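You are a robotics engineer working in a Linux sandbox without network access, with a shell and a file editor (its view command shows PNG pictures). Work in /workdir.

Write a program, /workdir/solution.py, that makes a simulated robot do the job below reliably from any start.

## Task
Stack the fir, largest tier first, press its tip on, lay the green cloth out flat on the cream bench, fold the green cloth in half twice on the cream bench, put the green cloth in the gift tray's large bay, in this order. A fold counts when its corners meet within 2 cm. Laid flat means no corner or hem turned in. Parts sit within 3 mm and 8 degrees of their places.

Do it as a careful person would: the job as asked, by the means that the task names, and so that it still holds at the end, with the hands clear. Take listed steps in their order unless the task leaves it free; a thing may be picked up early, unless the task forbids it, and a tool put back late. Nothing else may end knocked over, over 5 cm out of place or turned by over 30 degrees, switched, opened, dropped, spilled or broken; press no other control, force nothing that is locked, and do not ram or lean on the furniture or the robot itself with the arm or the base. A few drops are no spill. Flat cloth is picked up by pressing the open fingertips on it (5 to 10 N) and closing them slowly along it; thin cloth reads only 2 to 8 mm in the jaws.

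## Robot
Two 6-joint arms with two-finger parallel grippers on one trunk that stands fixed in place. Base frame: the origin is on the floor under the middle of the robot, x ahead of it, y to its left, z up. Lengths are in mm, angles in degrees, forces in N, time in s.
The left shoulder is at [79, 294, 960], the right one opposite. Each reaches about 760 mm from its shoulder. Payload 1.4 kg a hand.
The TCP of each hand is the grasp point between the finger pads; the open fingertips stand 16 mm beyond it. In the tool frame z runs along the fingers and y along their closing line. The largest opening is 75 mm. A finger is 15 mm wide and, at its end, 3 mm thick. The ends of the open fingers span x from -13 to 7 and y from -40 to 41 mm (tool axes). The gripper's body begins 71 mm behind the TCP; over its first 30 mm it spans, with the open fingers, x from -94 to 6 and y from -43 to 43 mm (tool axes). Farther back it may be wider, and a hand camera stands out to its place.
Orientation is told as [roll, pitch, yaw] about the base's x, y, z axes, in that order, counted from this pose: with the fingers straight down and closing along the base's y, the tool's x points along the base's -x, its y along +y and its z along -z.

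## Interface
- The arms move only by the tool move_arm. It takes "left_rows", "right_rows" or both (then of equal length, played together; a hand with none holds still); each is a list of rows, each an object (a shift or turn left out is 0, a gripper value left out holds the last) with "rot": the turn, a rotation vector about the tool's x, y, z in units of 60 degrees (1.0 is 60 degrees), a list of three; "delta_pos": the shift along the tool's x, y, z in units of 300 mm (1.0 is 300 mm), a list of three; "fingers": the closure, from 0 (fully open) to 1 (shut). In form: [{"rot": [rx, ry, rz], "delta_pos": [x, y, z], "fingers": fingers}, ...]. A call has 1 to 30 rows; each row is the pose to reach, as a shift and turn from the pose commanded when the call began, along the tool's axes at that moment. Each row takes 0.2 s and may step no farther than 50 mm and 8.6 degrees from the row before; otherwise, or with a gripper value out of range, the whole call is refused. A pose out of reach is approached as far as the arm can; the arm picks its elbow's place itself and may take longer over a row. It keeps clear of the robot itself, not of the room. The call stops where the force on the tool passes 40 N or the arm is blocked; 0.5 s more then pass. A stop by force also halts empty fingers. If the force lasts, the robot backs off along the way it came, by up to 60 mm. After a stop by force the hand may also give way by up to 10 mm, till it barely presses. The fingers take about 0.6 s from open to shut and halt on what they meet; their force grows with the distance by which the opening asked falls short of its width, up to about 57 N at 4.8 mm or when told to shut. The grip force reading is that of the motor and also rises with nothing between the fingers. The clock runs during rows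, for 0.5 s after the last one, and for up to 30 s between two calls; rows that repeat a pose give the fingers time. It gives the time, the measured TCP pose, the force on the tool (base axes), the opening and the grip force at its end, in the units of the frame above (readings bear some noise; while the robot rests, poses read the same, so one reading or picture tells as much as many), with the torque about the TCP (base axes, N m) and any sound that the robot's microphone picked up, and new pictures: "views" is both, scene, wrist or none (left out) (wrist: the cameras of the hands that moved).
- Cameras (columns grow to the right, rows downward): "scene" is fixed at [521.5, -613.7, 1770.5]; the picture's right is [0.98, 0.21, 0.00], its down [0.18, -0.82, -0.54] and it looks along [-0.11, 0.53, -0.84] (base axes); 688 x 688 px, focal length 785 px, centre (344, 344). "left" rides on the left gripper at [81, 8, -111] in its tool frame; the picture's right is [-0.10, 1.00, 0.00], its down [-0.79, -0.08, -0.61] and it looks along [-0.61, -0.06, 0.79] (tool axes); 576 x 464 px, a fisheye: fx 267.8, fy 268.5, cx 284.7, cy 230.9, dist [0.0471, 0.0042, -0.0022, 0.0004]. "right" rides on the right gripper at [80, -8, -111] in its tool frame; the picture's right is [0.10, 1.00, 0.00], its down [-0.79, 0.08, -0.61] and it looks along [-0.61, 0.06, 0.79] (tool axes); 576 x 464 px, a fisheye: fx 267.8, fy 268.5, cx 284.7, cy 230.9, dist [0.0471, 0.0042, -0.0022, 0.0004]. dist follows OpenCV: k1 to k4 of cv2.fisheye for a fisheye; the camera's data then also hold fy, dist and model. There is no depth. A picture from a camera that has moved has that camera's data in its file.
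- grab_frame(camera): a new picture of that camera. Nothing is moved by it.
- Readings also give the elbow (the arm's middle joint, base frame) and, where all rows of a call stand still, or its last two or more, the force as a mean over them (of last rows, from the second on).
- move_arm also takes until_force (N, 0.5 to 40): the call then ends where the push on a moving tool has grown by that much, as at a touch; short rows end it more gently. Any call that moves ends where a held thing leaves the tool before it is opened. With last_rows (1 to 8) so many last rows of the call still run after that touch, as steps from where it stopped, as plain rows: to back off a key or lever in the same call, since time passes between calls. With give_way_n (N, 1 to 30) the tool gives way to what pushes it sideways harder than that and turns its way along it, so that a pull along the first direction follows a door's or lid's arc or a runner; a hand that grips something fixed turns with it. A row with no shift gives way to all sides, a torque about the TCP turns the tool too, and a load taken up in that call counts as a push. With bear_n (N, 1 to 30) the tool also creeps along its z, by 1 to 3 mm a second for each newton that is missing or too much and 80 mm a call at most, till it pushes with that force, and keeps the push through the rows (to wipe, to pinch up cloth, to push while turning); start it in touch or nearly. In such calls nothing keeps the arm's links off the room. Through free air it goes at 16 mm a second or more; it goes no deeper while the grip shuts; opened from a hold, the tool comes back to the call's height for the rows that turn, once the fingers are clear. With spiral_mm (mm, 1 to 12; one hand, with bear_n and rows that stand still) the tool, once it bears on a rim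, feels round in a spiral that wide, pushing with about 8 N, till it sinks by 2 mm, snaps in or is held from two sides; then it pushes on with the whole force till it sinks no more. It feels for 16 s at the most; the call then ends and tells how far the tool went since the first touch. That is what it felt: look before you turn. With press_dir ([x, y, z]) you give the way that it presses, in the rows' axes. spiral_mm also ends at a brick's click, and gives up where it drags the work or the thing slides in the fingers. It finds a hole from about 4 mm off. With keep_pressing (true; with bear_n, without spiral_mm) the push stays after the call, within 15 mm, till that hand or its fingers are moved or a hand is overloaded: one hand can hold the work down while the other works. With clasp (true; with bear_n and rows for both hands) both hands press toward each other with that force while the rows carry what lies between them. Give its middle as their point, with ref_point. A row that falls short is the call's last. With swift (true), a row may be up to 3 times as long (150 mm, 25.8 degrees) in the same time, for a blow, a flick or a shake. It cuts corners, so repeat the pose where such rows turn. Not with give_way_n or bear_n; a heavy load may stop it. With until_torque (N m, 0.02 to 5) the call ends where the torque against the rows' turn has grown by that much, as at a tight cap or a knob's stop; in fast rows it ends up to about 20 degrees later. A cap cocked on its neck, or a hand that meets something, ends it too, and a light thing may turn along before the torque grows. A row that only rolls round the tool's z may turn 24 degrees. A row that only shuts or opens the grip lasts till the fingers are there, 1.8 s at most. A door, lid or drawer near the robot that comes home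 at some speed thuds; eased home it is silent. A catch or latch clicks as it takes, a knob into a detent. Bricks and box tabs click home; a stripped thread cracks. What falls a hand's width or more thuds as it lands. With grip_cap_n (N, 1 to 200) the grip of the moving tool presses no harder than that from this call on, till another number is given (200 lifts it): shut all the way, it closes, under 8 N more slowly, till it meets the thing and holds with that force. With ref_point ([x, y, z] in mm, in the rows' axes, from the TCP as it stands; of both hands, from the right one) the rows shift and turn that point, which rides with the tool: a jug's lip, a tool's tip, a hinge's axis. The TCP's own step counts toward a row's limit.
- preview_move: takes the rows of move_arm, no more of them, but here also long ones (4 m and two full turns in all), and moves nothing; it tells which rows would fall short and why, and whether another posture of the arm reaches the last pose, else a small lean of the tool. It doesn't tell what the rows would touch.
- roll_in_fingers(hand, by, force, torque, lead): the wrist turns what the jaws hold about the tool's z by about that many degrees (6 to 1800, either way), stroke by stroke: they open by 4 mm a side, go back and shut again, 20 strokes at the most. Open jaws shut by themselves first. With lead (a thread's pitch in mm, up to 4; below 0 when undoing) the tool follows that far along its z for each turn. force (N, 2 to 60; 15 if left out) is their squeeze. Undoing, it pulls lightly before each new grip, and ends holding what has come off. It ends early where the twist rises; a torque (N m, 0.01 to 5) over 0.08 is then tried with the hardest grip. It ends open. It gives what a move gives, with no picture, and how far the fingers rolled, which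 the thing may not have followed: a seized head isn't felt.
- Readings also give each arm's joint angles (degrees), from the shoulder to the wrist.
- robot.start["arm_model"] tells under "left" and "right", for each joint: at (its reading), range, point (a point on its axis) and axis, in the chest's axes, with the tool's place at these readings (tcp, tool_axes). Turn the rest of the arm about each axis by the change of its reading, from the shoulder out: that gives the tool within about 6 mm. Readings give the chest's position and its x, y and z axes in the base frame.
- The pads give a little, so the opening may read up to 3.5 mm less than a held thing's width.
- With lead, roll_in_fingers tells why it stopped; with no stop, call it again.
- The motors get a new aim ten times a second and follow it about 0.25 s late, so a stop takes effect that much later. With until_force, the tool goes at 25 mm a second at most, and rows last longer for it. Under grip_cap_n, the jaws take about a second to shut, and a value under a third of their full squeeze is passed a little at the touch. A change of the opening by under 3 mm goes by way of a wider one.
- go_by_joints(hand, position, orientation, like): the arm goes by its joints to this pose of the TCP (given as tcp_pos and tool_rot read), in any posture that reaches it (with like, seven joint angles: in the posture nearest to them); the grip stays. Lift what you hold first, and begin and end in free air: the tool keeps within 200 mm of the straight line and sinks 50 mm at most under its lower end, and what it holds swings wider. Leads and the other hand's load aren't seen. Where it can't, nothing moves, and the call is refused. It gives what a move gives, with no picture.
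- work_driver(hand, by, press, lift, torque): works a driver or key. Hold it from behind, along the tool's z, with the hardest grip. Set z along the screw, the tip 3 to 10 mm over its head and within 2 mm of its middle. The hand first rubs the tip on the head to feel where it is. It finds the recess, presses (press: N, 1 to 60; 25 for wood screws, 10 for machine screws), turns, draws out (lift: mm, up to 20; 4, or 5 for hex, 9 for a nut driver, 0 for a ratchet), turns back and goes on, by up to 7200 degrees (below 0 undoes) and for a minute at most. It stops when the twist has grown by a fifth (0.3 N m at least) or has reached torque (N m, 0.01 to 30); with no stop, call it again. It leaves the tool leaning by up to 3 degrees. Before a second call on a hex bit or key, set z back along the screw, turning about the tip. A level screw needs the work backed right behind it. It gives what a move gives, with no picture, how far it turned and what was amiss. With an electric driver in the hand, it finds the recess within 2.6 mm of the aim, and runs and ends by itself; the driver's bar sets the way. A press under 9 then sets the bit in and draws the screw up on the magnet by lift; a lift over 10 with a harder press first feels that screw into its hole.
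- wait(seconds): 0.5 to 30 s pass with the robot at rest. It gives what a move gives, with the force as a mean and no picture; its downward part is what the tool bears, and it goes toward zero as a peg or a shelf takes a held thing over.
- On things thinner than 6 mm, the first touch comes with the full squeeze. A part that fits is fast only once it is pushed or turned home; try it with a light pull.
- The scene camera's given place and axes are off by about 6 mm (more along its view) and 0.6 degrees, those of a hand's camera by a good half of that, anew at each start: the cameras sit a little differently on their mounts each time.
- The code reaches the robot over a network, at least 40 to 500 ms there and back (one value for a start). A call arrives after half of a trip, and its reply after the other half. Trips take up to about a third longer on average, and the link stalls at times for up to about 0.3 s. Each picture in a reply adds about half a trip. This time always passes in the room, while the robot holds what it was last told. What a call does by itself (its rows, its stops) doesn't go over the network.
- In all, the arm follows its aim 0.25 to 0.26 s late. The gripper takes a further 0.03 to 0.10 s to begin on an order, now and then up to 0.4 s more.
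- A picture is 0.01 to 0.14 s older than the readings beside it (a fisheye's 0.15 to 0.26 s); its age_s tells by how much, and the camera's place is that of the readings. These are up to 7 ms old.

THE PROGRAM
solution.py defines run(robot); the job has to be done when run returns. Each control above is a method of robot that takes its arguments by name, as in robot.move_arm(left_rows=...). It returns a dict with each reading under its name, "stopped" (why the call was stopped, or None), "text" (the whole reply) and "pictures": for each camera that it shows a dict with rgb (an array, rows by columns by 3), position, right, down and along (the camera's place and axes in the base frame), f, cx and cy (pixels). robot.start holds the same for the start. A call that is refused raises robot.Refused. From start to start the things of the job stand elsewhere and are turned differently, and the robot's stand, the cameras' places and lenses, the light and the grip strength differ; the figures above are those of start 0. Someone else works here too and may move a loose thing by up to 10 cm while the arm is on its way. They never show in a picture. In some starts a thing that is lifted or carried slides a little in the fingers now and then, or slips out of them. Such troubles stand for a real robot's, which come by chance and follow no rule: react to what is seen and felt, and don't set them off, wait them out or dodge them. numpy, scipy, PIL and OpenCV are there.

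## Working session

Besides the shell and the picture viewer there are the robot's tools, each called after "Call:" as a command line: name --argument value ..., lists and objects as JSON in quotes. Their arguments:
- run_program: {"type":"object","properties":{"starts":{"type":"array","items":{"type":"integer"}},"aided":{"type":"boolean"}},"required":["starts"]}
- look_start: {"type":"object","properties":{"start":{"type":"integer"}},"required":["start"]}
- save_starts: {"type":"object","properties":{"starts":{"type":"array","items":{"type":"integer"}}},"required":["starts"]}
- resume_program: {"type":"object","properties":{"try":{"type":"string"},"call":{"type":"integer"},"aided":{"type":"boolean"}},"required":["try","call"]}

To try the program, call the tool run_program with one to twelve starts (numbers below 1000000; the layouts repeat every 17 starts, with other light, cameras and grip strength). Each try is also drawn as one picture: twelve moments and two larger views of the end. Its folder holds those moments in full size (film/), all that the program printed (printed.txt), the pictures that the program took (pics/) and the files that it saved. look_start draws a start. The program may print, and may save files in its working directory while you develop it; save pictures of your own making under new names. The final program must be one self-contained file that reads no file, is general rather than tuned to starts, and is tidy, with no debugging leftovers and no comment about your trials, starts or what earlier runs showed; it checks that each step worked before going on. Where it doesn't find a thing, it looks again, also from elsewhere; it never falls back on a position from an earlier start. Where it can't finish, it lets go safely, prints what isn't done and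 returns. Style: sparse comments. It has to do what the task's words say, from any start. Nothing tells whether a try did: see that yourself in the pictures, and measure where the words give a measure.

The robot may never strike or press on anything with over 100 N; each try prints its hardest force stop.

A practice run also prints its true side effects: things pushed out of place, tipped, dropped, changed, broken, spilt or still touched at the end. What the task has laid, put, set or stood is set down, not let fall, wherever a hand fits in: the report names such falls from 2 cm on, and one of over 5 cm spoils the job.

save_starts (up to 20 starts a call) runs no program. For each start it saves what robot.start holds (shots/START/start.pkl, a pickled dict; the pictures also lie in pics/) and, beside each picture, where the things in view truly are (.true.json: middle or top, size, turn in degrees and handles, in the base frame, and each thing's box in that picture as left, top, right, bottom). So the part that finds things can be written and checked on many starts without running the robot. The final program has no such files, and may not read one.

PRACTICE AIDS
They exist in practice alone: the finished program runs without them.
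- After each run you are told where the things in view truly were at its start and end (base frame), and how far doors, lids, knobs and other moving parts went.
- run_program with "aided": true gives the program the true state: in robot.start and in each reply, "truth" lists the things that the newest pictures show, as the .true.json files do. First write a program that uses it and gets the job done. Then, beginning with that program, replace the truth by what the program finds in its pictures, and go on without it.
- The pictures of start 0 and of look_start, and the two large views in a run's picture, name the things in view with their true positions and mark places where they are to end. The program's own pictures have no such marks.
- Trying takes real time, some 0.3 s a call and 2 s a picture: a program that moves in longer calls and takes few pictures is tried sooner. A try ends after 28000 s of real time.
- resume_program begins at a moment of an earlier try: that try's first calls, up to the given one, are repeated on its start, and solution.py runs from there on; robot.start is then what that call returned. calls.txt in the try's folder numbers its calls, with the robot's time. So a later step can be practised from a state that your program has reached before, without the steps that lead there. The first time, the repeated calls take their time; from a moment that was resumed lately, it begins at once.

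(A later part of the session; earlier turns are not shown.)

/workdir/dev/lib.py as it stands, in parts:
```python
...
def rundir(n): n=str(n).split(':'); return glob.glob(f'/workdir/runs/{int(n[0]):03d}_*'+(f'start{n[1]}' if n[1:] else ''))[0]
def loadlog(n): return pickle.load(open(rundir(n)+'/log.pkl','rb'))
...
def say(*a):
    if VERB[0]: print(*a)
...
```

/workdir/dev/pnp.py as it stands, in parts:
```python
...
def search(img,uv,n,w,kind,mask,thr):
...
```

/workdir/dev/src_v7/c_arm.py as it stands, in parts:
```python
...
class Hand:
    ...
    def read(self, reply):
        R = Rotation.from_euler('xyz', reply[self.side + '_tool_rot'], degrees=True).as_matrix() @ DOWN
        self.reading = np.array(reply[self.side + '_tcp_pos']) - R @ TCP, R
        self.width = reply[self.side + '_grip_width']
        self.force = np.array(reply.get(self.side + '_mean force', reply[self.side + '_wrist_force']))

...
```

Call:
run_program --starts '[23,32,26,28,29,31,33,34,35,36,37,38]' --aided true

```text
start 23: the program ran to its end; ended at 618 s after 270 calls; force stops 0; side effects: none; picture: runs/032_start23/film.png
truly, at the start (base frame, mm): largest fir tier middle [322.0, -98.0, 748.0], turned 154.0 degrees; large fir tier middle [421.0, -122.0, 748.0], turned -50.0 degrees; middle fir tier middle [262.0, -177.0, 748.0], turned -172.0 degrees; small fir tier middle [394.0, -227.0, 748.0], turned 60.0 degrees; smallest fir tier middle [479.0, -220.0, 748.0], turned 55.0 degrees; fir tip middle [537.0, -111.0, 755.0], turned -38.0 degrees; green cloth middle [386.0, 126.0, 742.0], its own corners [[197.0, 222.0, 741.0], [466.0, 116.0, 742.0], [591.0, 53.0, 741.0], [427.0, 164.0, 741.0]], 65% lying open; cream bench top [457.0, -95.0,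 740.0], turned -90.0 degrees; gift tray's large bay top [432.0, -390.0, 745.0], turned -90.0 degrees; fir tree foot middle [267.0, -340.0, 809.0], turned -90.0 degrees; gift tray middle [382.0, -390.0, 755.0], turned -90.0 degrees
truly, at the end (base frame, mm): largest fir tier middle [266.0, -341.0, 787.0], turned 106.0 degrees; large fir tier middle [266.0, -341.0, 804.0], turned -108.0 degrees; middle fir tier middle [266.0, -341.0, 821.0], turned 158.0 degrees; small fir tier middle [267.0, -341.0, 838.0], turned 36.0 degrees; smallest fir tier middle [267.0, -341.0, 855.0], turned -8.0 degrees; fir tip middle [267.0, -341.0, 879.0], turned -122.0 degrees; green cloth middle [443.0, -385.0, 749.0], its own corners [[381.0, -289.0, 746.0], [375.0, -300.0, 746.0], [367.0, -291.0, 747.0], [380.0, -306.0, 749.0]], 28% lying open; cream bench top [457.0, -95.0, 740.0], turned -90.0 degrees; gift tray's large bay top [432.0, -390.0, 745.0], turned -90.0 degrees; fir tree foot middle [267.0, -341.0, 809.0], turned -90.0 degrees; gift tray middle [382.0, -390.0, 755.0], turned -90.0 degrees

start 32: the program ran to its end; ended at 665 s after 302 calls; force stops 0; side effects: none; picture: runs/032_start32/film.png
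truly, at the start (base frame, mm): largest fir tier middle [401.0, -59.0, 748.0], turned -110.0 degrees; large fir tier middle [649.0, 43.0, 748.0], turned -144.0 degrees; middle fir tier middle [311.0, -34.0, 748.0], turned 90.0 degrees; small fir tier middle [550.0, 18.0, 748.0], turned -8.0 degrees; smallest fir tier middle [448.0, 33.0, 748.0], turned 122.0 degrees; fir tip middle [616.0, -72.0, 755.0], turned -136.0 degrees; green cloth middle [543.0, 252.0, 742.0], its own corners [[352.0, 344.0, 741.0], [623.0, 245.0, 742.0], [750.0, 185.0, 741.0], [583.0, 292.0, 741.0]], 65% lying open; cream bench top [557.0, 55.0, 740.0], turned -90.0 degrees; gift tray's large bay top [532.0, -240.0, 745.0], turned -90.0 degrees; fir tree foot middle [367.0, -190.0, 809.0], turned -90.0 degrees; gift tray middle [482.0, -240.0, 755.0], turned -90.0 degrees
truly, at the end (base frame, mm): largest fir tier middle [368.0, -192.0, 787.0], turned -127.0 degrees; large fir tier middle [368.0, -192.0, 804.0], turned 116.0 degrees; middle fir tier middle [368.0, -192.0, 821.0], turned 82.0 degrees; small fir tier middle [368.0, -192.0, 838.0], turned 16.0 degrees; smallest fir tier middle [367.0, -192.0, 855.0], turned 73.0 degrees; fir tip middle [367.0, -191.0, 880.0], turned 156.0 degrees; green cloth middle [501.0, 126.0, 745.0], its own corners [[281.0, 222.0, 741.0], [420.0, -41.0, 741.0], [680.0, 17.0, 741.0], [653.0, 238.0, 741.0]], 70% lying open; cream bench top [557.0, 55.0, 740.0], turned -90.0 degrees; gift tray's large bay top [532.0, -240.0, 745.0], turned -90.0 degrees; fir tree foot middle [368.0, -192.0, 809.0], turned -90.0 degrees; gift tray middle [482.0, -240.0, 755.0], turned -90.0 degrees
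Stopped, since the hands cannot take hold of the cloth. Not done: lay the cloth flat, fold it once, fold it again, put it in the large bay.

start 26: the program ran to its end; ended at 575 s after 259 calls; force stops 0; side effects: none; picture: runs/032_start26/film.png
truly, at the start (base frame, mm): largest fir tier middle [274.0, -114.0, 748.0], turned -19.0 degrees; large fir tier middle [567.0, -85.0, 748.0], turned 95.0 degrees; middle fir tier middle [229.0, 69.0, 748.0], turned -93.0 degrees; small fir tier middle [452.0, -54.0, 748.0], turned 97.0 degrees; smallest fir tier middle [372.0, -100.0, 748.0], turned 77.0 degrees; fir tip middle [452.0, 3.0, 755.0], turned 105.0 degrees; green cloth middle [462.0, 218.0, 742.0], its own corners [[297.0, 351.0, 741.0], [538.0, 192.0, 742.0], [648.0, 104.0, 741.0], [511.0, 246.0, 741.0]], 65% lying open; cream bench top [507.0, 5.0, 740.0], turned -90.0 degrees; gift tray's large bay top [482.0, -290.0, 745.0], turned -90.0 degrees; fir tree foot middle [317.0, -240.0, 809.0], turned -90.0 degrees; gift tray middle [432.0, -290.0, 755.0], turned -90.0 degrees
truly, at the end (base frame, mm): largest fir tier middle [316.0, -240.0, 787.0], turned -43.0 degrees; large fir tier middle [316.0, -240.0, 804.0], turned 39.0 degrees; middle fir tier middle [316.0, -241.0, 821.0], turned -24.0 degrees; small fir tier middle [317.0, -241.0, 838.0], turned -152.0 degrees; smallest fir tier middle [316.0, -240.0, 855.0], turned 50.0 degrees; fir tip middle [316.0, -240.0, 880.0], turned 32.0 degrees; green cloth middle [492.0, -283.0, 748.0], its own corners [[418.0, -195.0, 746.0], [416.0, -198.0, 746.0], [416.0, -197.0, 747.0], [419.0, -203.0, 748.0]], 28% lying open; cream bench top [507.0, 5.0, 740.0], turned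 -90.0 degrees; gift tray's large bay top [482.0, -290.0, 745.0], turned -90.0 degrees; fir tree foot middle [316.0, -240.0, 809.0], turned -90.0 degrees; gift tray middle [432.0, -290.0, 755.0], turned -90.0 degrees

start 28: the program ran to its end; ended at 726 s after 311 calls; force stops 1, the hardest at 84 N; side effects: none; picture: runs/032_start28/film.png
truly, at the start (base frame, mm): largest fir tier middle [266.0, -36.0, 748.0], turned 132.0 degrees; large fir tier middle [360.0, -103.0, 748.0], turned -87.0 degrees; middle fir tier middle [615.0, -72.0, 748.0], turned 130.0 degrees; small fir tier middle [507.0, -109.0, 748.0], turned -55.0 degrees; smallest fir tier middle [513.0, -31.0, 748.0], turned 56.0 degrees; fir tip middle [370.0, -17.0, 755.0], turned 168.0 degrees; green cloth middle [514.0, 241.0, 742.0], its own corners [[328.0, 344.0, 741.0], [593.0, 229.0, 742.0], [717.0, 161.0, 741.0], [556.0, 278.0, 741.0]], 65% lying open; cream bench top [507.0, 5.0, 740.0], turned -90.0 degrees; gift tray's large bay top [482.0, -290.0, 745.0], turned -90.0 degrees; fir tree foot middle [317.0, -240.0, 809.0], turned -90.0 degrees; gift tray middle [432.0, -290.0, 755.0], turned -90.0 degrees
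truly, at the end (base frame, mm): largest fir tier middle [318.0, -239.0, 787.0], turned 93.0 degrees; large fir tier middle [317.0, -240.0, 804.0], turned -101.0 degrees; middle fir tier middle [317.0, -240.0, 821.0], turned 19.0 degrees; small fir tier middle [318.0, -240.0, 838.0], turned -125.0 degrees; smallest fir tier middle [317.0, -240.0, 855.0], turned -20.0 degrees; fir tip middle [317.0, -240.0, 880.0], turned 108.0 degrees; green cloth middle [427.0, 111.0, 741.0], its own corners [[237.0, 262.0, 741.0], [243.0, -36.0, 741.0], [620.0, -17.0, 741.0], [615.0, 245.0, 741.0]], 96% lying open; cream bench top [507.0, 5.0, 740.0], turned -90.0 degrees; gift tray's large bay top [482.0, -290.0, 745.0], turned -90.0 degrees; fir tree foot middle [317.0, -240.0, 809.0], turned -90.0 degrees; gift tray middle [432.0, -290.0, 755.0], turned -90.0 degrees
Stopped, since the cloth does not lie flat. Not done: lay the cloth flat, fold it once, fold it again, put it in the large bay.

start 29: the program ran to its end; ended at 644 s after 262 calls; force stops 0; side effects: none; picture: runs/032_start29/film.png
truly, at the start (base frame, mm): largest fir tier middle [412.0, -43.0, 748.0], turned 80.0 degrees; large fir tier middle [508.0, -81.0, 748.0], turned 107.0 degrees; middle fir tier middle [310.0, -87.0, 748.0], turned -36.0 degrees; small fir tier middle [646.0, -115.0, 748.0], turned -69.0 degrees; smallest fir tier middle [495.0, 1.0, 748.0], turned 158.0 degrees; fir tip middle [341.0, -5.0, 755.0], turned 101.0 degrees; green cloth middle [459.0, 219.0, 742.0], its own corners [[281.0, 335.0, 741.0], [537.0, 201.0, 742.0], [656.0, 125.0, 741.0], [504.0, 253.0, 741.0]], 65% lying open; cream bench top [507.0, 5.0, 740.0], turned -90.0 degrees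; gift tray's large bay top [482.0, -290.0, 745.0], turned -90.0 degrees; fir tree foot middle [317.0, -240.0, 809.0], turned -90.0 degrees; gift tray middle [432.0, -290.0, 755.0], turned -90.0 degrees
truly, at the end (base frame, mm): largest fir tier middle [317.0, -241.0, 787.0], turned -5.0 degrees; large fir tier middle [317.0, -241.0, 804.0], turned 43.0 degrees; middle fir tier middle [317.0, -241.0, 821.0], turned -44.0 degrees; small fir tier middle [317.0, -241.0, 838.0], turned -133.0 degrees; smallest fir tier middle [317.0, -240.0, 855.0], turned 77.0 degrees; fir tip middle [317.0, -240.0, 879.0], turned 46.0 degrees; green cloth middle [496.0, -295.0, 749.0], its own corners [[429.0, -203.0, 746.0], [427.0, -206.0, 746.0], [421.0, -206.0, 747.0], [420.0, -217.0, 749.0]], 27% lying open; cream bench top [507.0, 5.0, 740.0], turned -90.0 degrees; gift tray's large bay top [482.0, -290.0, 745.0], turned -90.0 degrees; fir tree foot middle [317.0, -240.0, 809.0], turned -90.0 degrees; gift tray middle [432.0, -290.0, 755.0], turned -90.0 degrees

start 31: the program ran to its end; ended at 648 s after 275 calls; force stops 0; side effects: none; picture: runs/032_start31/film.png
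truly, at the start (base frame, mm): largest fir tier middle [437.0, -62.0, 748.0], turned 166.0 degrees; large fir tier middle [665.0, -67.0, 748.0], turned 126.0 degrees; middle fir tier middle [244.0, -120.0, 748.0], turned 87.0 degrees; small fir tier middle [312.0, -40.0, 748.0], turned 161.0 degrees; smallest fir tier middle [513.0, -63.0, 748.0], turned 153.0 degrees; fir tip middle [573.0, -62.0, 755.0], turned -71.0 degrees; green cloth middle [457.0, 208.0, 742.0], its own corners [[320.0, 371.0, 741.0], [526.0, 168.0, 742.0], [617.0, 61.0, 741.0], [509.0, 228.0, 741.0]], 64% lying open; cream bench top [507.0, 5.0, 740.0], turned -90.0 degrees; gift tray's large bay top [482.0, -290.0, 745.0], turned -90.0 degrees; fir tree foot middle [317.0, -240.0, 809.0], turned -90.0 degrees; gift tray middle [432.0, -290.0, 755.0], turned -90.0 degrees
truly, at the end (base frame, mm): largest fir tier middle [317.0, -239.0, 787.0], turned 117.0 degrees; large fir tier middle [317.0, -239.0, 804.0], turned 68.0 degrees; middle fir tier middle [316.0, -240.0, 821.0], turned 80.0 degrees; small fir tier middle [316.0, -240.0, 838.0], turned 140.0 degrees; smallest fir tier middle [316.0, -240.0, 855.0], turned 89.0 degrees; fir tip middle [317.0, -240.0, 880.0], turned -163.0 degrees; green cloth middle [495.0, -298.0, 748.0], its own corners [[421.0, -207.0, 746.0], [421.0, -208.0, 747.0], [423.0, -210.0, 748.0], [422.0, -218.0, 748.0]], 28% lying open; cream bench top [507.0, 5.0, 740.0], turned -90.0 degrees; gift tray's large bay top [482.0, -290.0, 745.0], turned -90.0 degrees; fir tree foot middle [317.0, -240.0, 809.0], turned -90.0 degrees; gift tray middle [432.0, -290.0, 755.0], turned -90.0 degrees

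start 33: the program ran to its end; ended at 582 s after 246 calls; force stops 0; side effects: none; picture: runs/032_start33/film.png
truly, at the start (base frame, mm): largest fir tier middle [330.0, -145.0, 748.0], turned 59.0 degrees; large fir tier middle [505.0, -100.0, 748.0], turned -123.0 degrees; middle fir tier middle [244.0, -79.0, 748.0], turned -62.0 degrees; small fir tier middle [335.0, -59.0, 748.0], turned 7.0 degrees; smallest fir tier middle [427.0, -69.0, 748.0], turned -146.0 degrees; fir tip middle [202.0, -183.0, 755.0], turned -64.0 degrees; green cloth middle [446.0, 168.0, 742.0], its own corners [[269.0, 287.0, 741.0], [523.0, 149.0, 742.0], [640.0, 70.0, 741.0], [491.0, 201.0, 741.0]], 64% lying open; cream bench top [457.0, -45.0, 740.0], turned -90.0 degrees; gift tray's large bay top [432.0, -340.0, 745.0], turned -90.0 degrees; fir tree foot middle [267.0, -290.0, 809.0], turned -90.0 degrees; gift tray middle [382.0, -340.0, 755.0], turned -90.0 degrees
truly, at the end (base frame, mm): largest fir tier middle [266.0, -292.0, 787.0], turned 20.0 degrees; large fir tier middle [266.0, -292.0, 804.0], turned 174.0 degrees; middle fir tier middle [266.0, -292.0, 821.0], turned -91.0 degrees; small fir tier middle [266.0, -292.0, 838.0], turned -33.0 degrees; smallest fir tier middle [266.0, -292.0, 855.0], turned 155.0 degrees; fir tip middle [266.0, -292.0, 879.0], turned -42.0 degrees; green cloth middle [441.0, -326.0, 749.0], its own corners [[369.0, -237.0, 746.0], [367.0, -239.0, 746.0], [362.0, -239.0, 747.0], [378.0, -242.0, 750.0]], 26% lying open; cream bench top [457.0, -45.0, 740.0], turned -90.0 degrees; gift tray's large bay top [432.0, -340.0, 745.0], turned -90.0 degrees; fir tree foot middle [266.0, -292.0, 809.0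], turned -90.0 degrees; gift tray middle [382.0, -340.0, 755.0], turned -90.0 degrees

start 34: the program ran to its end; ended at 589 s after 282 calls; force stops 0; side effects: none; picture: runs/032_start34/film.png
truly, at the start (base frame, mm): largest fir tier middle [271.0, 13.0, 748.0], turned 148.0 degrees; large fir tier middle [526.0, -23.0, 748.0], turned -95.0 degrees; middle fir tier middle [359.0, 57.0, 748.0], turned -61.0 degrees; small fir tier middle [607.0, -57.0, 748.0], turned -74.0 degrees; smallest fir tier middle [395.0, -84.0, 748.0], turned -167.0 degrees; fir tip middle [454.0, -74.0, 755.0], turned 111.0 degrees; green cloth middle [484.0, 314.0, 742.0], its own corners [[339.0, 469.0, 741.0], [555.0, 278.0, 742.0], [652.0, 175.0, 741.0], [537.0, 334.0, 741.0]], 65% lying open; cream bench top [507.0, 55.0, 740.0], turned -90.0 degrees; gift tray's large bay top [482.0, -240.0, 745.0], turned -90.0 degrees; fir tree foot middle [317.0, -190.0, 809.0], turned -90.0 degrees; gift tray middle [432.0, -240.0, 755.0], turned -90.0 degrees
truly, at the end (base frame, mm): largest fir tier middle [321.0, -191.0, 787.0], turned 119.0 degrees; large fir tier middle [321.0, -190.0, 804.0], turned -151.0 degrees; middle fir tier middle [320.0, -190.0, 821.0], turned -115.0 degrees; small fir tier middle [320.0, -190.0, 838.0], turned -142.0 degrees; smallest fir tier middle [320.0, -191.0, 855.0], turned 154.0 degrees; fir tip middle [321.0, -190.0, 880.0], turned 72.0 degrees; green cloth middle [492.0, -253.0, 748.0], its own corners [[424.0, -158.0, 746.0], [420.0, -161.0, 746.0], [426.0, -162.0, 748.0], [422.0, -169.0, 749.0]], 27% lying open; cream bench top [507.0, 55.0, 740.0], turned -90.0 degrees; gift tray's large bay top [482.0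, -240.0, 745.0], turned -90.0 degrees; fir tree foot middle [320.0, -191.0, 809.0], turned -90.0 degrees; gift tray middle [432.0, -240.0, 755.0], turned -90.0 degrees

start 35: the program ran to its end; ended at 511 s after 245 calls; force stops 0; side effects: none; picture: runs/032_start35/film.png
truly, at the start (base frame, mm): largest fir tier middle [375.0, -70.0, 748.0], turned -91.0 degrees; large fir tier middle [572.0, -104.0, 748.0], turned 12.0 degrees; middle fir tier middle [238.0, -157.0, 748.0], turned -81.0 degrees; small fir tier middle [218.0, -70.0, 748.0], turned -119.0 degrees; smallest fir tier middle [432.0, -144.0, 748.0], turned -145.0 degrees; fir tip middle [357.0, -156.0, 755.0], turned 7.0 degrees; green cloth middle [472.0, 143.0, 742.0], its own corners [[288.0, 251.0, 741.0], [550.0, 129.0, 742.0], [672.0, 55.0, 741.0], [516.0, 178.0, 741.0]], 65% lying open; cream bench top [457.0, -45.0, 740.0], turned -90.0 degrees; gift tray's large bay top [432.0, -340.0, 745.0], turned -90.0 degrees; fir tree foot middle [267.0, -290.0, 809.0], turned -90.0 degrees; gift tray middle [382.0, -340.0, 755.0], turned -90.0 degrees
truly, at the end (base frame, mm): largest fir tier middle [270.0, -291.0, 787.0], turned -142.0 degrees; large fir tier middle [270.0, -291.0, 804.0], turned -64.0 degrees; middle fir tier middle [270.0, -291.0, 821.0], turned -80.0 degrees; small fir tier middle [270.0, -291.0, 838.0], turned -88.0 degrees; smallest fir tier middle [270.0, -291.0, 855.0], turned 177.0 degrees; fir tip middle [270.0, -290.0, 881.0], turned -14.0 degrees; green cloth middle [449.0, -342.0, 749.0], its own corners [[379.0, -250.0, 746.0], [374.0, -252.0, 746.0], [376.0, -253.0, 747.0], [383.0, -260.0, 750.0]], 26% lying open; cream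 bench top [457.0, -45.0, 740.0], turned -90.0 degrees; gift tray's large bay top [432.0, -340.0, 745.0], turned -90.0 degrees; fir tree foot middle [270.0, -291.0, 809.0], turned -90.0 degrees; gift tray middle [382.0, -340.0, 755.0], turned -90.0 degrees

start 36: the program ran to its end; ended at 598 s after 260 calls; force stops 0; side effects: none; picture: runs/032_start36/film.png
truly, at the start (base frame, mm): largest fir tier middle [478.0, -87.0, 748.0], turned 127.0 degrees; large fir tier middle [691.0, -71.0, 748.0], turned -129.0 degrees; middle fir tier middle [393.0, -137.0, 748.0], turned 168.0 degrees; small fir tier middle [556.0, -177.0, 748.0], turned -100.0 degrees; smallest fir tier middle [566.0, -78.0, 748.0], turned 65.0 degrees; fir tip middle [331.0, -121.0, 755.0], turned -26.0 degrees; green cloth middle [519.0, 178.0, 742.0], its own corners [[338.0, 290.0, 741.0], [597.0, 162.0, 742.0], [717.0, 88.0, 741.0], [563.0, 213.0, 741.0]], 65% lying open; cream bench top [557.0, -45.0, 740.0], turned -90.0 degrees; gift tray's large bay top [532.0, -340.0, 745.0], turned -90.0 degrees; fir tree foot middle [367.0, -290.0, 809.0], turned -90.0 degrees; gift tray middle [482.0, -340.0, 755.0], turned -90.0 degrees
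truly, at the end (base frame, mm): largest fir tier middle [368.0, -292.0, 787.0], turned 82.0 degrees; large fir tier middle [368.0, -292.0, 804.0], turned 176.0 degrees; middle fir tier middle [368.0, -292.0, 821.0], turned 172.0 degrees; small fir tier middle [368.0, -292.0, 838.0], turned -152.0 degrees; smallest fir tier middle [368.0, -292.0, 855.0], turned -10.0 degrees; fir tip middle [368.0, -292.0, 880.0], turned -41.0 degrees; green cloth middle [545.0, -342.0, 748.0], its own corners [[474.0, -252.0, 746.0], [473.0, -253.0, 746.0], [471.0, -254.0, 747.0], [471.0, -261.0, 748.0]], 28% lying open; cream bench top [557.0, -45.0, 740.0], turned -90.0 degrees; gift tray's large bay top [532.0, -340.0, 745.0], turned -90.0 degrees; fir tree foot middle [368.0, -292.0, 809.0], turned -90.0 degrees; gift tray middle [482.0, -340.0, 755.0], turned -90.0 degrees

start 37: the program ran to its end; ended at 617 s after 259 calls; force stops 0; side effects: none; picture: runs/032_start37/film.png
truly, at the start (base frame, mm): largest fir tier middle [432.0, -137.0, 748.0], turned -89.0 degrees; large fir tier middle [564.0, -148.0, 748.0], turned -126.0 degrees; middle fir tier middle [327.0, -132.0, 748.0], turned 52.0 degrees; small fir tier middle [583.0, -225.0, 748.0], turned -55.0 degrees; smallest fir tier middle [685.0, -131.0, 748.0], turned 111.0 degrees; fir tip middle [463.0, -201.0, 755.0], turned -3.0 degrees; green cloth middle [538.0, 130.0, 742.0], its own corners [[334.0, 189.0, 741.0], [617.0, 135.0, 742.0], [753.0, 97.0, 741.0], [573.0, 173.0, 741.0]], 65% lying open; cream bench top [557.0, -95.0, 740.0], turned -90.0 degrees; gift tray's large bay top [532.0, -390.0, 745.0], turned -90.0 degrees; fir tree foot middle [367.0, -340.0, 809.0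], turned -90.0 degrees; gift tray middle [482.0, -390.0, 755.0], turned -90.0 degrees
truly, at the end (base frame, mm): largest fir tier middle [367.0, -339.0, 787.0], turned -121.0 degrees; large fir tier middle [367.0, -340.0, 804.0], turned 169.0 degrees; middle fir tier middle [367.0, -339.0, 821.0], turned 31.0 degrees; small fir tier middle [367.0, -340.0, 838.0], turned -120.0 degrees; smallest fir tier middle [367.0, -340.0, 855.0], turned 37.0 degrees; fir tip middle [367.0, -340.0, 879.0], turned -25.0 degrees; green cloth middle [544.0, -397.0, 748.0], its own corners [[482.0, -300.0, 746.0], [481.0, -303.0, 746.0], [479.0, -302.0, 747.0], [474.0, -314.0, 749.0]], 28% lying open; cream bench top [557.0, -95.0, 740.0], turned -90.0 degrees; gift tray's large bay top [532.0, -390.0, 745.0], turned -90.0 degrees; fir tree foot middle [367.0, -340.0, 809.0], turned -90.0 degrees; gift tray middle [482.0, -390.0, 755.0], turned -90.0 degrees

start 38: the program ran to its end; ended at 843 s after 350 calls; force stops 0; side effects: none; picture: runs/032_start38/film.png
truly, at the start (base frame, mm): largest fir tier middle [334.0, -164.0, 748.0], turned -70.0 degrees; large fir tier middle [597.0, -58.0, 748.0], turned 154.0 degrees; middle fir tier middle [245.0, -145.0, 748.0], turned 63.0 degrees; small fir tier middle [486.0, -80.0, 748.0], turned 93.0 degrees; smallest fir tier middle [414.0, -61.0, 748.0], turned -105.0 degrees; fir tip middle [256.0, -76.0, 755.0], turned 159.0 degrees; green cloth middle [432.0, 202.0, 742.0], its own corners [[277.0, 347.0, 741.0], [506.0, 171.0, 742.0], [609.0, 76.0, 741.0], [483.0, 227.0, 741.0]], 65% lying open; cream bench top [457.0, -45.0, 740.0], turned -90.0 degrees; gift tray's large bay top [432.0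, -340.0, 745.0], turned -90.0 degrees; fir tree foot middle [267.0, -290.0, 809.0], turned -90.0 degrees; gift tray middle [382.0, -340.0, 755.0], turned -90.0 degrees
truly, at the end (base frame, mm): largest fir tier middle [266.0, -290.0, 787.0], turned -105.0 degrees; large fir tier middle [267.0, -290.0, 804.0], turned 75.0 degrees; middle fir tier middle [266.0, -290.0, 821.0], turned 34.0 degrees; small fir tier middle [266.0, -290.0, 838.0], turned 15.0 degrees; smallest fir tier middle [266.0, -290.0, 855.0], turned -157.0 degrees; fir tip middle [267.0, -291.0, 879.0], turned 119.0 degrees; green cloth middle [399.0, -20.0, 744.0], its own corners [[332.0, 70.0, 741.0], [329.0, 64.0, 742.0], [331.0, 72.0, 743.0], [326.0, 63.0, 743.0]], 26% lying open; cream bench top [457.0, -45.0, 740.0], turned -90.0 degrees; gift tray's large bay top [432.0, -340.0, 745.0], turned -90.0 degrees; fir tree foot middle [266.0, -291.0, 809.0], turned -90.0 degrees; gift tray middle [382.0, -340.0, 755.0], turned -90.0 degrees
Stopped, since the cloth is not in the bay. Not done: put it in the large bay.
```

```bash
cd /workdir/dev; python3 rep.py 32 520
```

```text
23 |b [0.65] peer [0.65] peer [0.65] peer [0.65] |d S [0.65] peer [0.65] peer [0.65] peer [0.65] [0.94] peer [0.94] peer [0.94] |d S [0.89] peer [0.89] [1.0 z3] peer [1.0 z3] peer [1.0 z3] |f w0.0/1.9 w1.8/1.9 [9,27] chk-11+2,7 |g [10,24] w1.9 <21> peer <21> peer <21> chk+4+14,11 |p bay582 <21> peer <21> bay487 <22> peer <22> peer <22> bay447 sci=1 w2.2 <20> peer <20> peer <20> bay102 chk+2-1,9
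26 |b [0.65] |d S [0.66] peer [0.66] [0.94] |d S [0.89] [1.0 z4] |f w2.0/2.0 [3,9] chk-3+2,3 |g [5,5] w2.0 <8> peer <8> peer <8> chk+1+2,5 |p bay579 <9> peer <9> peer <9> bay492 <9> peer <9> peer <9> bay444 sci=1 w2.3 <8> peer <8> peer <8> bay107 chk+3+0,5
28 |b [0.65] |d S [0.66] [0.94] |d S [0.9] [0.63] |d S [0.89] [0.7] |d S [0.67] [0.79] |d STOP264 STOP264 STOP266 STOP266 STOP269 STOP271 [0.89] |d S STOP276 STOP278 [0.88] S [0.89] [0.96 z19]
29 |b [0.65] |d S [0.65] [0.95] |d S [0.91] [1.0 z14] |f w2.0/2.0 [5,8] chk-1+5,3 |g [5,7] w2.1 <13> peer <13> peer <13> chk-3+3,8 |p bay577 <14> peer <14> bay513 <15> peer <15> peer <15> bay442 sci=0 w3.2 <17> peer <17> peer <17> bay103 chk+5+1,5
31 |b [0.65] |d S [0.66] [0.94] |d S [0.91] [1.0 z3] |f w1.7/2.0 [0,7] chk+0+3,3 |g [1,6] w2.0 <9> peer <9> peer <9> chk+0-2,3 |p bay580 <9> peer <9> peer <9> bay490 <11> peer <11> peer <11> bay443 sci=0 w3.4 <11> peer <11> peer <11> bay105 chk+3+2,3
32 |b [0.65] |d S [0.65] [0.96 z13] |d S [0.92] [0.61] |d S [0.87] [0.95] |d S [0.67] S [0.51] S [0.53] S [0.67] S [0.66] S [0.7]
33 |b [0.64] |d S [0.66] [0.94] |d S [0.92] [1.0 z4] |f w1.7/2.0 [3,14] chk+0+1,3 |g [3,13] w2.0 <11> peer <11> peer <11> chk+2+4,12 |p bay579 <16> peer <16> bay503 <16> peer <16> peer <16> bay438 sci=0 w2.3 <16> peer <16> peer <16> bay111 chk+0+0,5
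34 |b [0.65] |d S [0.65] [0.94] |d S [0.92] [1.0 z3] |f w1.9/1.9 [6,8] chk-2+5,4 |g [8,6] [7,3] w2.2 <8> peer <8> peer <8> chk+1+2,7 |p bay577 <11> peer <11> bay509 <12> peer <12> peer <12> bay442 sci=0 w3.6 <11> peer <11> peer <11> bay111 chk+2+0,6
35 |b [0.65] |d S [0.66] [0.93] |d S [0.9] [1.0 z7] |f w1.9/1.9 [7,11] chk+0+2,5 |g [7,11] w1.9 <12> peer <12> peer <12> chk+0+1,7 |p bay581 <11> peer <11> peer <11> bay497 <11> peer <11> peer <11> bay546 sci=0 w2.6 <12> peer <12> peer <12> bay100 chk+0+0,5
36 |b [0.65] |d S [0.66] [0.94] |d S [0.89] [0.99 z6] |f w1.9/1.9 [4,8] chk+0+0,5 |g [4,7] w1.9 <9> peer <9> peer <9> chk+0+1,5 |p bay578 <11> bay578 <12> peer <12> peer <12> bay498 sci=1 w2.7 <9> peer <9> peer <9> bay100 chk+3+0,5
37 |b [0.65] |d S [0.65] [0.94] |d S [0.89] [1.0 z3] |f w1.8/2.0 [3,8] chk-2+3,3 |g [4,5] w2.2 <16> peer <16> peer <16> chk+0+2,6 |p bay580 <17> peer <17> bay539 <18> peer <18> bay439 <18> peer <18> bay492 sci=0 w3.4 <16> peer <16> peer <16> bay103 chk+2+0,5
38 |b [0.65] peer [0.65] |d S [0.65] peer [0.65] peer [0.65] peer [0.65] [0.93] peer [0.93] |d S [0.91] peer [0.91] [1.0 z12] peer [1.0 z12] |f w1.8/2.0 [6,5] chk-4+6,4 |g [7,4] w2.0 <13> peer <13> peer <13> chk+0+3,7 |p bay572 <13> peer <13> bay506 <11> peer <11> peer <11> bay447 sci=1 w0.0 <11> peer <11> peer <11> bay457 sci=1 w0.0 <12> peer <12> peer <12> bay466 sci=1 w0.0 <12> peer <12> peer <12> bay472 sci=1 w0.0 <12> peer <12> peer <12> bay475 sci=1 w0.0 <12> peer <12> peer <12> bay478 sci=1 w0.0 <11> peer <11> 
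```

```bash
cd /workdir/dev; python3 film.py 215 6 32:28 32:32 -t d.look; for s in 28 32; do grep '^drape\|^shift\|^SHEET' ../runs/032_start$s/say.txt | head -14 | cut -c1-170; echo; done
```

```text
SHEET [495.3 219.1 25.7] [168] [371. 300. 379. 292.] area 0.616
shift [537.9 244.1 35.4] [366.3 143.2 0. ] [array([-82.9, 132.2]), array([10.2, -116.9])] strain 25 25
SHEET [319. 153.9 171.9] [158] [378. 297. 372. 298.] area 0.637
drape [452.8 105.9 1.5] 125 [0. -0.8] True
SHEET [437.6 121.9 0.6] [65] [379. 278. 383. 299.] area 0.931
shift [432.9 114.1 -88.2] [386.1 122.5 0. ] [array([-159.8, -40.5]), array([153.2, 52.5])] strain 49 49
SHEET [396.2 109.4 84. ] [72] [377. 292. 391. 268.] area 0.949
drape [504.2 98. -8.9] 125 [-0. -0.] True
SHEET [263.1 -24.1 138.5] [200] [371. 296. 393. 301.] area 0.581
shift [325.3 -16.7 -45. ] [446.4 164.3 0. ] [array([-126.6, 5.6]), array([-32.6, -124.9])] strain 46 29
SHEET [397.8 116.7 172.3] [46] [363. 296. 373. 285.] area 0.867
drape [552.7 117. -7.7] 125 [-1. -7.5] True
SHEET [380.3 99.4 24.7] [150] [381. 298. 384. 307.] area 0.707
shift [372.4 31.8 -62.2] [389.1 93.6 0. ] [array([-166.8, -147.4]), array([71.5, 7.2])] strain 53 49

SHEET [508. 216.1 29.2] [155] [371. 293. 380. 293.] area 0.628
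shift [543.9 239.1 37.2] [402.7 140.5 0. ] [array([-98.9, 136.3]), array([-9.3, -97. ])] strain 33 29
SHEET [360.8 145.1 175.2] [154] [382. 305. 371. 293.] area 0.632
drape [495.7 103.7 4.8] 125 [0.3 -3.3] True
SHEET [455.8 123. -1.1] [79] [376. 282. 390. 300.] area 0.924
shift [446.8 119. -89.1] [417.4 120. 0. ] [array([-160.4, -18.2]), array([166.9, 20. ])] strain 50 50
SHEET [409.5 132.2 86.2] [79] [374. 275. 390. 288.] area 0.895
drape [521.8 121. -2.7] 125 [-0.1 -1.2] True
SHEET [292. -10.5 140.5] [203] [401. 290. 366. 299.] area 0.593
shift [366.7 -11.7 -62.9] [487.2 134.3 0. ] [array([-50.5, 88.1]), array([-127.3, -120.5])] strain 43 37
SHEET [462.4 88.3 14.9] [63] [342. 283. 373. 294.] area 0.842
drape [578.9 129.9 -5.1] 125 [-0.7 -8. ] True
SHEET [439.4 146.5 170.5] [29] [381. 302. 361. 304.] area 0.92
shift [437.8 167.1 174.2] [453.4 138.2 79.2] [array([154.3, -111.4]), array([-124.6, 53. ])] strain 57 57
```

View /workdir/dev/a.jpg

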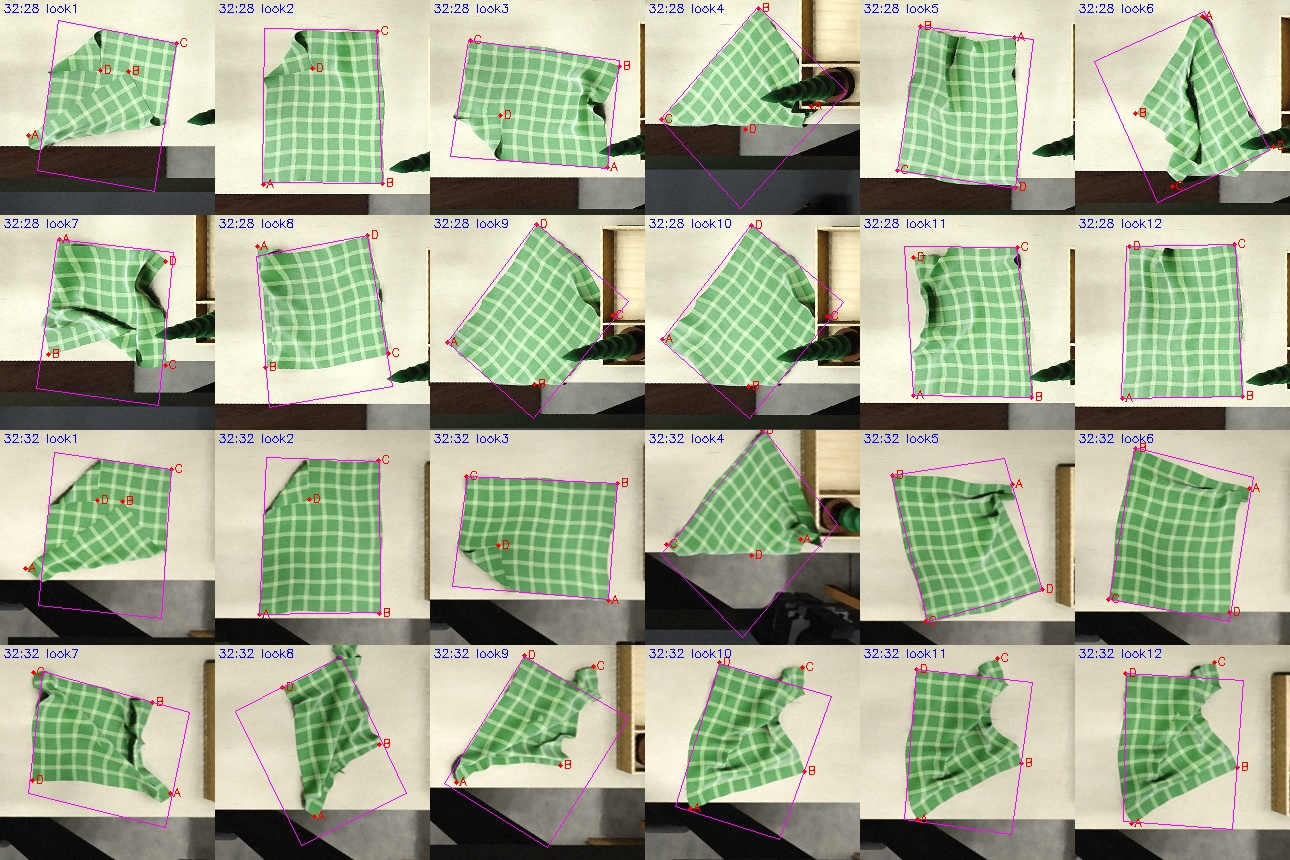

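```bash
cd /workdir/dev; cat > an11.py <<'EOF'
from lib import *
# an11.py run:start k : k-th drape in detail
for a in sys.argv[2:]:
    L=open(rundir(a)+'/say.txt').read().split('\n'); log=loadlog(a); i=[k for k,l in enumerate(L) if l.startswith('drape') and 'True' in l][int(sys.argv[1])]
    print(a,[l for l in L[:i] if l.startswith('TRUE')][-1])
    for l in L[i+1:]:
        if l.startswith('SHEET'): break
        if l.startswith('  . ') and l.split()[2]=='l': c=int(l.split()[1]); print(l[3:110], log[c][2]['left_tool_rot'])
        elif 'glance left' in l: print(l[:120])
EOF
python3 an11.py 1 32:28 32:32 32:31 32:36
```

```text
32:28 TRUE [[245, -68, 741], [496, -97, 741], [561, 273, 741], [373, 199, 741]] 0.9 759.0
 177 l t 380.9 n 11 [530.2 257.7 782.8] e [0.9 -0.3 1.8] F [-3. 0.7 0. ] w 0.0  [5.0, -3.7, -62.4]
   glance left 99 / 104 twist [-7.6 6.9 -8.6 0.6 6.1 2.4] x [3.3 -2. 4.8 -0.3 -0.6 0.4] sd [5. 4.8 4.5] [1.9 3.2 0.9]
 178 l t 383.1 n 5 [530.3 258.3 749. ] e [1.1 0.3 1. ] F [0.1 0.2 1. ] w 0.0  [4.6, -3.1, -62.8]
 179 l t 385.2 n 6 [526.9 256.1 738.9] e [2.7 1.6 4.8] F [2.2 -0.8 7.9] w 0.0  [4.0, -3.4, -62.8]
 180 l t 386.6 n 3 [526.5 256.6 738.2] e [2.3 2. 5.6] F [4. -1.4 11. ] w 0.0  [4.1, -3.3, -62.8]
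 181 l t 389.8 n 11 [428.6 269.3 737. ] e [13.9 2.7 4.7] F [3.9 -0.3 11.5] w 0.0  [3.8, -2.6, -62.4]
 182 l t 392.8 n 11 [329.5 278.3 738.6] e [9.8 2.6 3.8] F [3.6 -0. 9.1] w 0.0  [3.4, -2.4, -62.4]
 183 l t 395.3 n 8 [244.6 289.3 739.4] e [15.7 4.1 3.3] F [4.1 -0.2 16.4] w 0.0  [1.9, -1.5, -62.6]
 184 l t 398.2 n 10 [335.7 279.8 740.2] e [0.7 0.3 0.2] F [-0.3 -0.2 0.5] w 0.0  [6.4, -5.6, -63.3]
 185 l t 400.7 n 8 [401.8 283.4 737. ] e [-12.7 0.6 -0.2] F [-3.7 -0.4 3.5] w 0.0  [4.1, -4.3, -63.0]
 186 l t 403.4 n 9 [459.8 285.9 738.1] e [-42.4 3. 1.5] F [-8.4 -0.2 8.1] w 0.0  [-2.0, -0.4, -62.3]
 187 l t 405.3 n 5 [500.2 285. 738.4] e [-41.2 2.6 2.6] F [-6.8 -0.3 8.5] w 0.0  [-1.4, -0.1, -62.5]
 188 l t 407.2 n 5 [499.7 285.5 788.7] e [-0.5 0.5 -1.3] F [-1.1 -0.5 -1.1] w 0.0  [-1.4, -0.1, -62.3]
32:32 TRUE [[252, -46, 741], [541, -70, 741], [559, 307, 746], [388, 227, 741]] 0.92 753.0
 197 l t 394.0 n 12 [528.7 281.3 783.9] e [-0.6 0.3 2.9] F [-2.7 0.3 0.2] w 0.0  [1.2, 1.2, -61.1]
   glance left 59 / 61 twist [-14.3 -5.7 -0.1 -1.6 0.5 1.2] x [1.1 -1.7 -0.7 -0.4 -0.1 0.4] sd [4.9 5.3 4.3] [2. 4.2 0.8
 198 l t 396.0 n 5 [529.8 281.3 750.4] e [0.5 0.4 2.4] F [-2.5 0.3 0.2] w 0.0  [1.3, 1.2, -61.1]
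 199 l t 398.0 n 6 [527.9 279.1 739.9] e [0.5 2.9 6.2] F [3.5 -0.8 8.7] w 0.0  [0.9, 1.1, -61.5]
 200 l t 399.3 n 3 [527.9 279.1 739.9] e [0.5 2.9 6.8] F [3. -0.6 8.7] w 0.0  [0.9, 1.1, -61.5]
 201 l t 401.9 n 9 [439.1 280.7 740.8] e [10.3 3.3 6.3] F [2.4 -0.1 8.2] w 0.0  [0.3, 1.5, -61.1]
 202 l t 404.4 n 8 [363.2 281.5 740.7] e [17.6 3.1 4.8] F [3.8 -0.7 14.2] w 0.0  [1.8, 0.8, -61.4]
 203 l t 406.7 n 8 [273. 284.1 740.7] e [14.8 4.9 1.3] F [3.3 -0. 14.6] w 0.0  [2.0, 0.9, -61.4]
 204 l t 409.4 n 10 [367.8 277.7 741. ] e [-4.2 -0.2 0.7] F [-1.6 -0.1 1.4] w 0.0  [2.5, -1.3, -61.7]
 205 l t 411.8 n 8 [420.2 280.5 740.2] e [-35.3 1.8 3.9] F [-7.1 -0.5 7.4] w 0.0  [-3.5, 2.5, -61.2]
 206 l t 414.4 n 9 [519.1 280.7 739.8] e [-32.1 2. 6.4] F [-7.8 -0.1 7. ] w 0.0  [-3.3, 2.9, -61.4]
 207 l t 416.2 n 5 [518.8 281.8 788.7] e [-0.3 1. -1.3] F [-4. -0.6 0.5] w 0.0  [-3.4, 3.1, -61.4]
 208 l t 419.0 n 10 [276.6 298.4 984.9] e [1.7 -1.6 -0.2] F [1.9 -0.8 0.3] w 0.0  [1.7, -8.0, -1.6]
32:31 TRUE [[222, -48, 741], [481, -94, 741], [546, 278, 749], [365, 219, 741]] 0.91 755.0
 190 l t 411.8 n 15 [517.5 258.1 782.2] e [0.6 0.2 1.2] F [-2.5 0.4 0.3] w 0.0  [2.3, 0.9, -89.5]
   glance left 34 / 34 twist [1.6 1.9 -1.6 -1. 2.1 -0.1] x [1.3 0. -1.2 -0.3 -0.3 0.2] sd [5.1 4.6 4.5] [2. 4. 0.8]
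 191 l t 413.9 n 5 [517.7 258.3 749.7] e [0.8 0.4 1.6] F [-0.5 0.2 0.9] w 0.0  [1.7, 1.2, -89.9]
 192 l t 416.0 n 6 [514.8 256.7 739.9] e [3.1 3.4 5.8] F [-1.2 0.4 7.9] w 0.0  [1.2, 0.8, -90.0]
 193 l t 417.5 n 3 [514.9 256.6 739.9] e [3.2 3.3 6.8] F [-1.8 -0.1 7.3] w 0.0  [1.2, 0.8, -90.0]
 194 l t 420.1 n 9 [429.2 267. 739.8] e [22.4 2.2 6.6] F [3.5 -0.3 12.7] w 0.0  [2.6, 1.1, -90.0]
 195 l t 422.8 n 9 [331.4 276.1 740.6] e [17.4 2.7 4.1] F [3.4 -0.1 10.4] w 0.0  [1.7, 1.3, -89.9]
 196 l t 425.3 n 8 [239. 290.3 742.3] e [9.9 0.9 1.8] F [2.9 -1.1 9. ] w 0.0  [-6.4, 4.6, -90.2]
 197 l t 428.2 n 10 [331.1 282. 741.5] e [-5. 3.6 1.7] F [-1.4 0.1 4.8] w 0.0  [2.7, 0.6, -90.4]
 198 l t 430.7 n 8 [405.4 284.4 740.6] e [-10.7 5.3 3.2] F [-3.5 0.1 8.8] w 0.0  [1.5, 1.3, -90.2]
 199 l t 433.2 n 8 [491.5 283.8 740.1] e [-8. 4.9 4.1] F [-3.7 -0.1 7.5] w 0.0  [2.3, 1.2, -90.2]
 200 l t 434.9 n 4 [518.8 283.8 739.9] e [-8. 5.1 5. ] F [-4. 0.3 8.8] w 0.0  [2.2, 1.2, -90.2]
 201 l t 436.5 n 4 [518.2 283.8 788.8] e [-0.6 0. -1.1] F [1.6 -0.8 -1.7] w 0.0  [2.3, 1.3, -90.4]
 202 l t 440.1 n 13 [360.3 299.4 985.1] e [0.3 -0.6 0.1] F [1.2 -0.4 0.4] w 0.0  [1.5, -9.9, -0.1]
32:36 TRUE [[280, -66, 741], [536, -86, 741], [570, 292, 741], [403, 213, 741]] 0.89 757.0
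 180 l t 365.6 n 12 [536.2 262.7 782.1] e [-0.3 -1. 1.1] F [-3. 0.2 0.2] w 0.0  [-0.8, -0.2, 62.6]
   glance left 28 / 28 twist [-4.4 2.5 -0. 0.2 0.7 -2.8] x [0.8 -0.9 -0.2 -0. -0.1 -0. ] sd [4.1 4. 3.4] [2.4 2.5 1.7]
 181 l t 367.7 n 5 [536. 263.1 749.8] e [-0.5 -0.6 1.8] F [-1.5 -0.1 1. ] w 0.0  [-0.7, -0.2, 62.8]
 182 l t 369.7 n 6 [535.2 265.6 739.7] e [0.3 -2.7 5.7] F [-2.9 -0.2 6.8] w 0.0  [0.0, -0.6, 62.8]
 183 l t 371.1 n 3 [535.1 265.7 739.3] e [0.2 -2.6 6.8] F [1.4 0.5 9.4] w 0.0  [-0.1, -0.4, 62.9]
 184 l t 373.8 n 9 [442.8 267.2 739.9] e [14.8 -6.6 6.1] F [3.9 -0. 10.3] w 0.0  [-0.5, -0.2, 62.7]
 185 l t 376.2 n 8 [352.3 273.5 739.9] e [16.9 -6.3 3.6] F [3.6 -0.1 12.9] w 0.0  [-0.8, -0.3, 62.8]
 186 l t 379.2 n 11 [321.1 279.1 741. ] e [-9.7 -3.9 2. ] F [-1.6 0.5 6. ] w 0.0  [-1.2, -0.9, 63.0]
 187 l t 381.6 n 8 [406.2 276.4 740.7] e [-10.5 -4.2 3.9] F [-2.8 -0.1 6.7] w 0.0  [-1.2, -0.9, 62.8]
 188 l t 384.0 n 8 [493.7 276.6 740. ] e [-8.7 -3.9 5.5] F [-3.5 0.5 6.3] w 0.0  [-1.2, -0.8, 63.2]
 189 l t 386.1 n 6 [548.2 275.9 739.4] e [-10.8 -4.4 6.9] F [-4.5 0.1 7.7] w 0.0  [-1.0, -0.7, 63.2]
 190 l t 387.9 n 4 [548.4 275.4 790.5] e [0.1 -0.5 0.5] F [-4.9 -0.1 0.6] w 0.0  [-1.3, -0.7, 63.1]
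 191 l t 390.8 n 10 [273.6 300.3 985. ] e [-1.4 0.3 0. ] F [1.6 0.3 0.4] w 0.0  [-0.4, -8.6, 3.0]
```

```bash
cd /workdir/dev; cat > an12.py <<'EOF'
from lib import *
import re
for d in sorted(sum((glob.glob(f'/workdir/runs/{int(n):03d}_*') for n in sys.argv[1:]),[])):
    L=open(d+'/say.txt').read().split('\n'); out=[]
    for i in [k for k,l in enumerate(L) if l.startswith('drape') and 'True' in l][:2]:
        F={'l':[],'r':[]}
        for k,l in enumerate(L[i+1:],i+1):
            if l.startswith('SHEET'): break
            if 'lags' in l:
                for m in L[k-2:k]: F[m.split()[2]].append((float(re.search(r'\[(\S+)',m).group(1)),float(re.search(r'F \[\S+ \S+ ([^\] ]+)',m).group(1))))
        for h in 'lr':
            if F[h]: j=np.argmin([x for x,_ in F[h]]); out.append(h+' '.join(('%d'+'*'*(n==j))%round(f) for n,(x,f) in enumerate(F[h])))
    print(d[-11:-8]+d[-2:],' | '.join(out))
EOF
python3 an12.py 30 32
```

```text
Traceback (most recent call last):
  File "/workdir/dev/an12.py", line 12, in <module>
    if F[h]: j=np.argmin([x for x,_ in F[h]]); out.append(h+' '.join(('%d'+'*'*(n==j))%round(f) for n,(x,f) in enumerate(F[h])))
                                                            ~~~~~~~~^^^^^^^^^^^^^^^^^^^^^^^^^^^^^^^^^^^^^^^^^^^^^^^^^^^^^^^^^^^
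  File "/workdir/dev/an12.py", line 12, in <genexpr>
    if F[h]: j=np.argmin([x for x,_ in F[h]]); out.append(h+' '.join(('%d'+'*'*(n==j))%round(f) for n,(x,f) in enumerate(F[h])))
                                                                           ~~~^^~~~~~
TypeError: can't multiply sequence by non-int of type 'numpy.bool'
```

```bash
cd /workdir/dev; sed -i "s/'\*'\*(n==j)/'*'*int(n==j)/" an12.py; python3 an12.py 30 32
```

```text
03017 l7 6 8* 9 11 9 10 | r11 10 8* 6 8 7 7 | l10 9 11* 12 10 10 8 | r10 9 7* 8 10 8 8
03018 l10 6* 10 11 7 9 10 | r9 8* 10 7 9 9 9 | l12 8 10* 4 12 8 10 | r8 12 7* 9 7 10 9
03019 l11 11 15* 3 8 8 9 | r8 9 9* 9 8 8 9 | l10 10 8* 9 7 8 | r9 10 10* 4 8 7
03020 l8 12 6* 11 6 9 9 | r8 8 8* 9 8 8 8 | l10 12 8* 12 6 8 | r10 11 10* 6 8 7
03021 l4 12* 7 14 9 9 10 | r6 7* 9 12 8 7 8 | l5 9 11* 2 14 7 8 | r5 7 8* 8 10 10 9
03022 l7 7 7 9* 10 9 9 10 | r9 10 8 8* 9 8 7 9 | l10 9 12* 7 15 6 10 | r13 9 8* 10 6 7 7
03023 l10 7* 12 8 7 10 9 | r7 8* 9 8 8 8 8 | l12 1 3* 19 8 8 9 | r19 17 13* 22 12 15 17
03024 
03025 l9 7* 7 8 9 7 10 | r8 7* 9 9 8 9 9 | l14 12 5* 6 6 8 8 | r12 10 7* 7 9 7 8
03027 l10 7* 11 9 8 8 9 | r7 8* 10 9 10 10 9 | l11 7 11* 8 10 7 9 | r9 8 10* 8 8 6 10
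03030 l10 8* 10 9 9 10 9 | r11 6* 10 6 9 8 7 | l13 12 11* 5 8 8 7 | r7 12 8* 9 9 7 8
03032 
03223 l9 8* 10 9 7 8 9 | r7 8* 10 10 7 9 8 | l12 9 9* 8 8 9 9 | r8 8 9* 9 8 8 8
03226 l9 10 9* 7 6 10 10 | r6 6 9* 8 10 8 8 | l8 14 8* 5 6 11 8 | r8 10 9* 10 9 8 9
03228 l8 13 6* 8 8 7 8 | r8 7 11* 9 8 8 9 | l12 9 16* 0 4 8 8 | r8 10 4* 12 8 9 10
03229 l9 9 8* 8 8 10 9 | r8 8 9* 9 9 9 8 | l9 10 7* 8 10 7 8 | r10 9 8* 8 9 8 8
03231 l8 7* 8 8 8 8 8 | r7 8* 9 9 8 9 8 | l13 10 9* 5 9 8 9 | r9 8 8* 8 8 8 9
03232 l8 14 6* 4 9 8 10 | r8 9 8* 7 8 8 7 | l8 14 15* 1 7 7 | r10 9 11* 5 6 8
03233 l5 10* 8 11 9 9 10 | r8 6* 10 9 9 8 8 | l11 7 14* 10 6 8 7 | r10 9 8* 9 8 8 8
03234 l9 4 20* 9 11 7 10 | r10 8 9* 8 8 8 8 | l8 10 6* 16 12 7 8 | r8 10 10* 6 7 8 11
03235 l11 15* 6 9 5 7 9 | r9 8* 10 9 7 8 8 | l11 12 8* 10 8 3 8 | r10 11 5* 9 9 5 8
03236 l9 8 8* 7 8 9 8 | r9 9 9* 8 8 9 9 | l10 13 6* 7 6 8 | r12 12 7* 7 7 8
03237 l8 10* 8 11 8 10 | r8 9* 8 8 8 8 | l9 7 13* 7 9 10 | r10 12 11* 7 8 8
03238 l9 6* 17 11 5 12 9 | r6 7* 10 10 10 9 9 | l8 7 19* 7 10 9 10 | r8 8 8* 8 8 8 9
```

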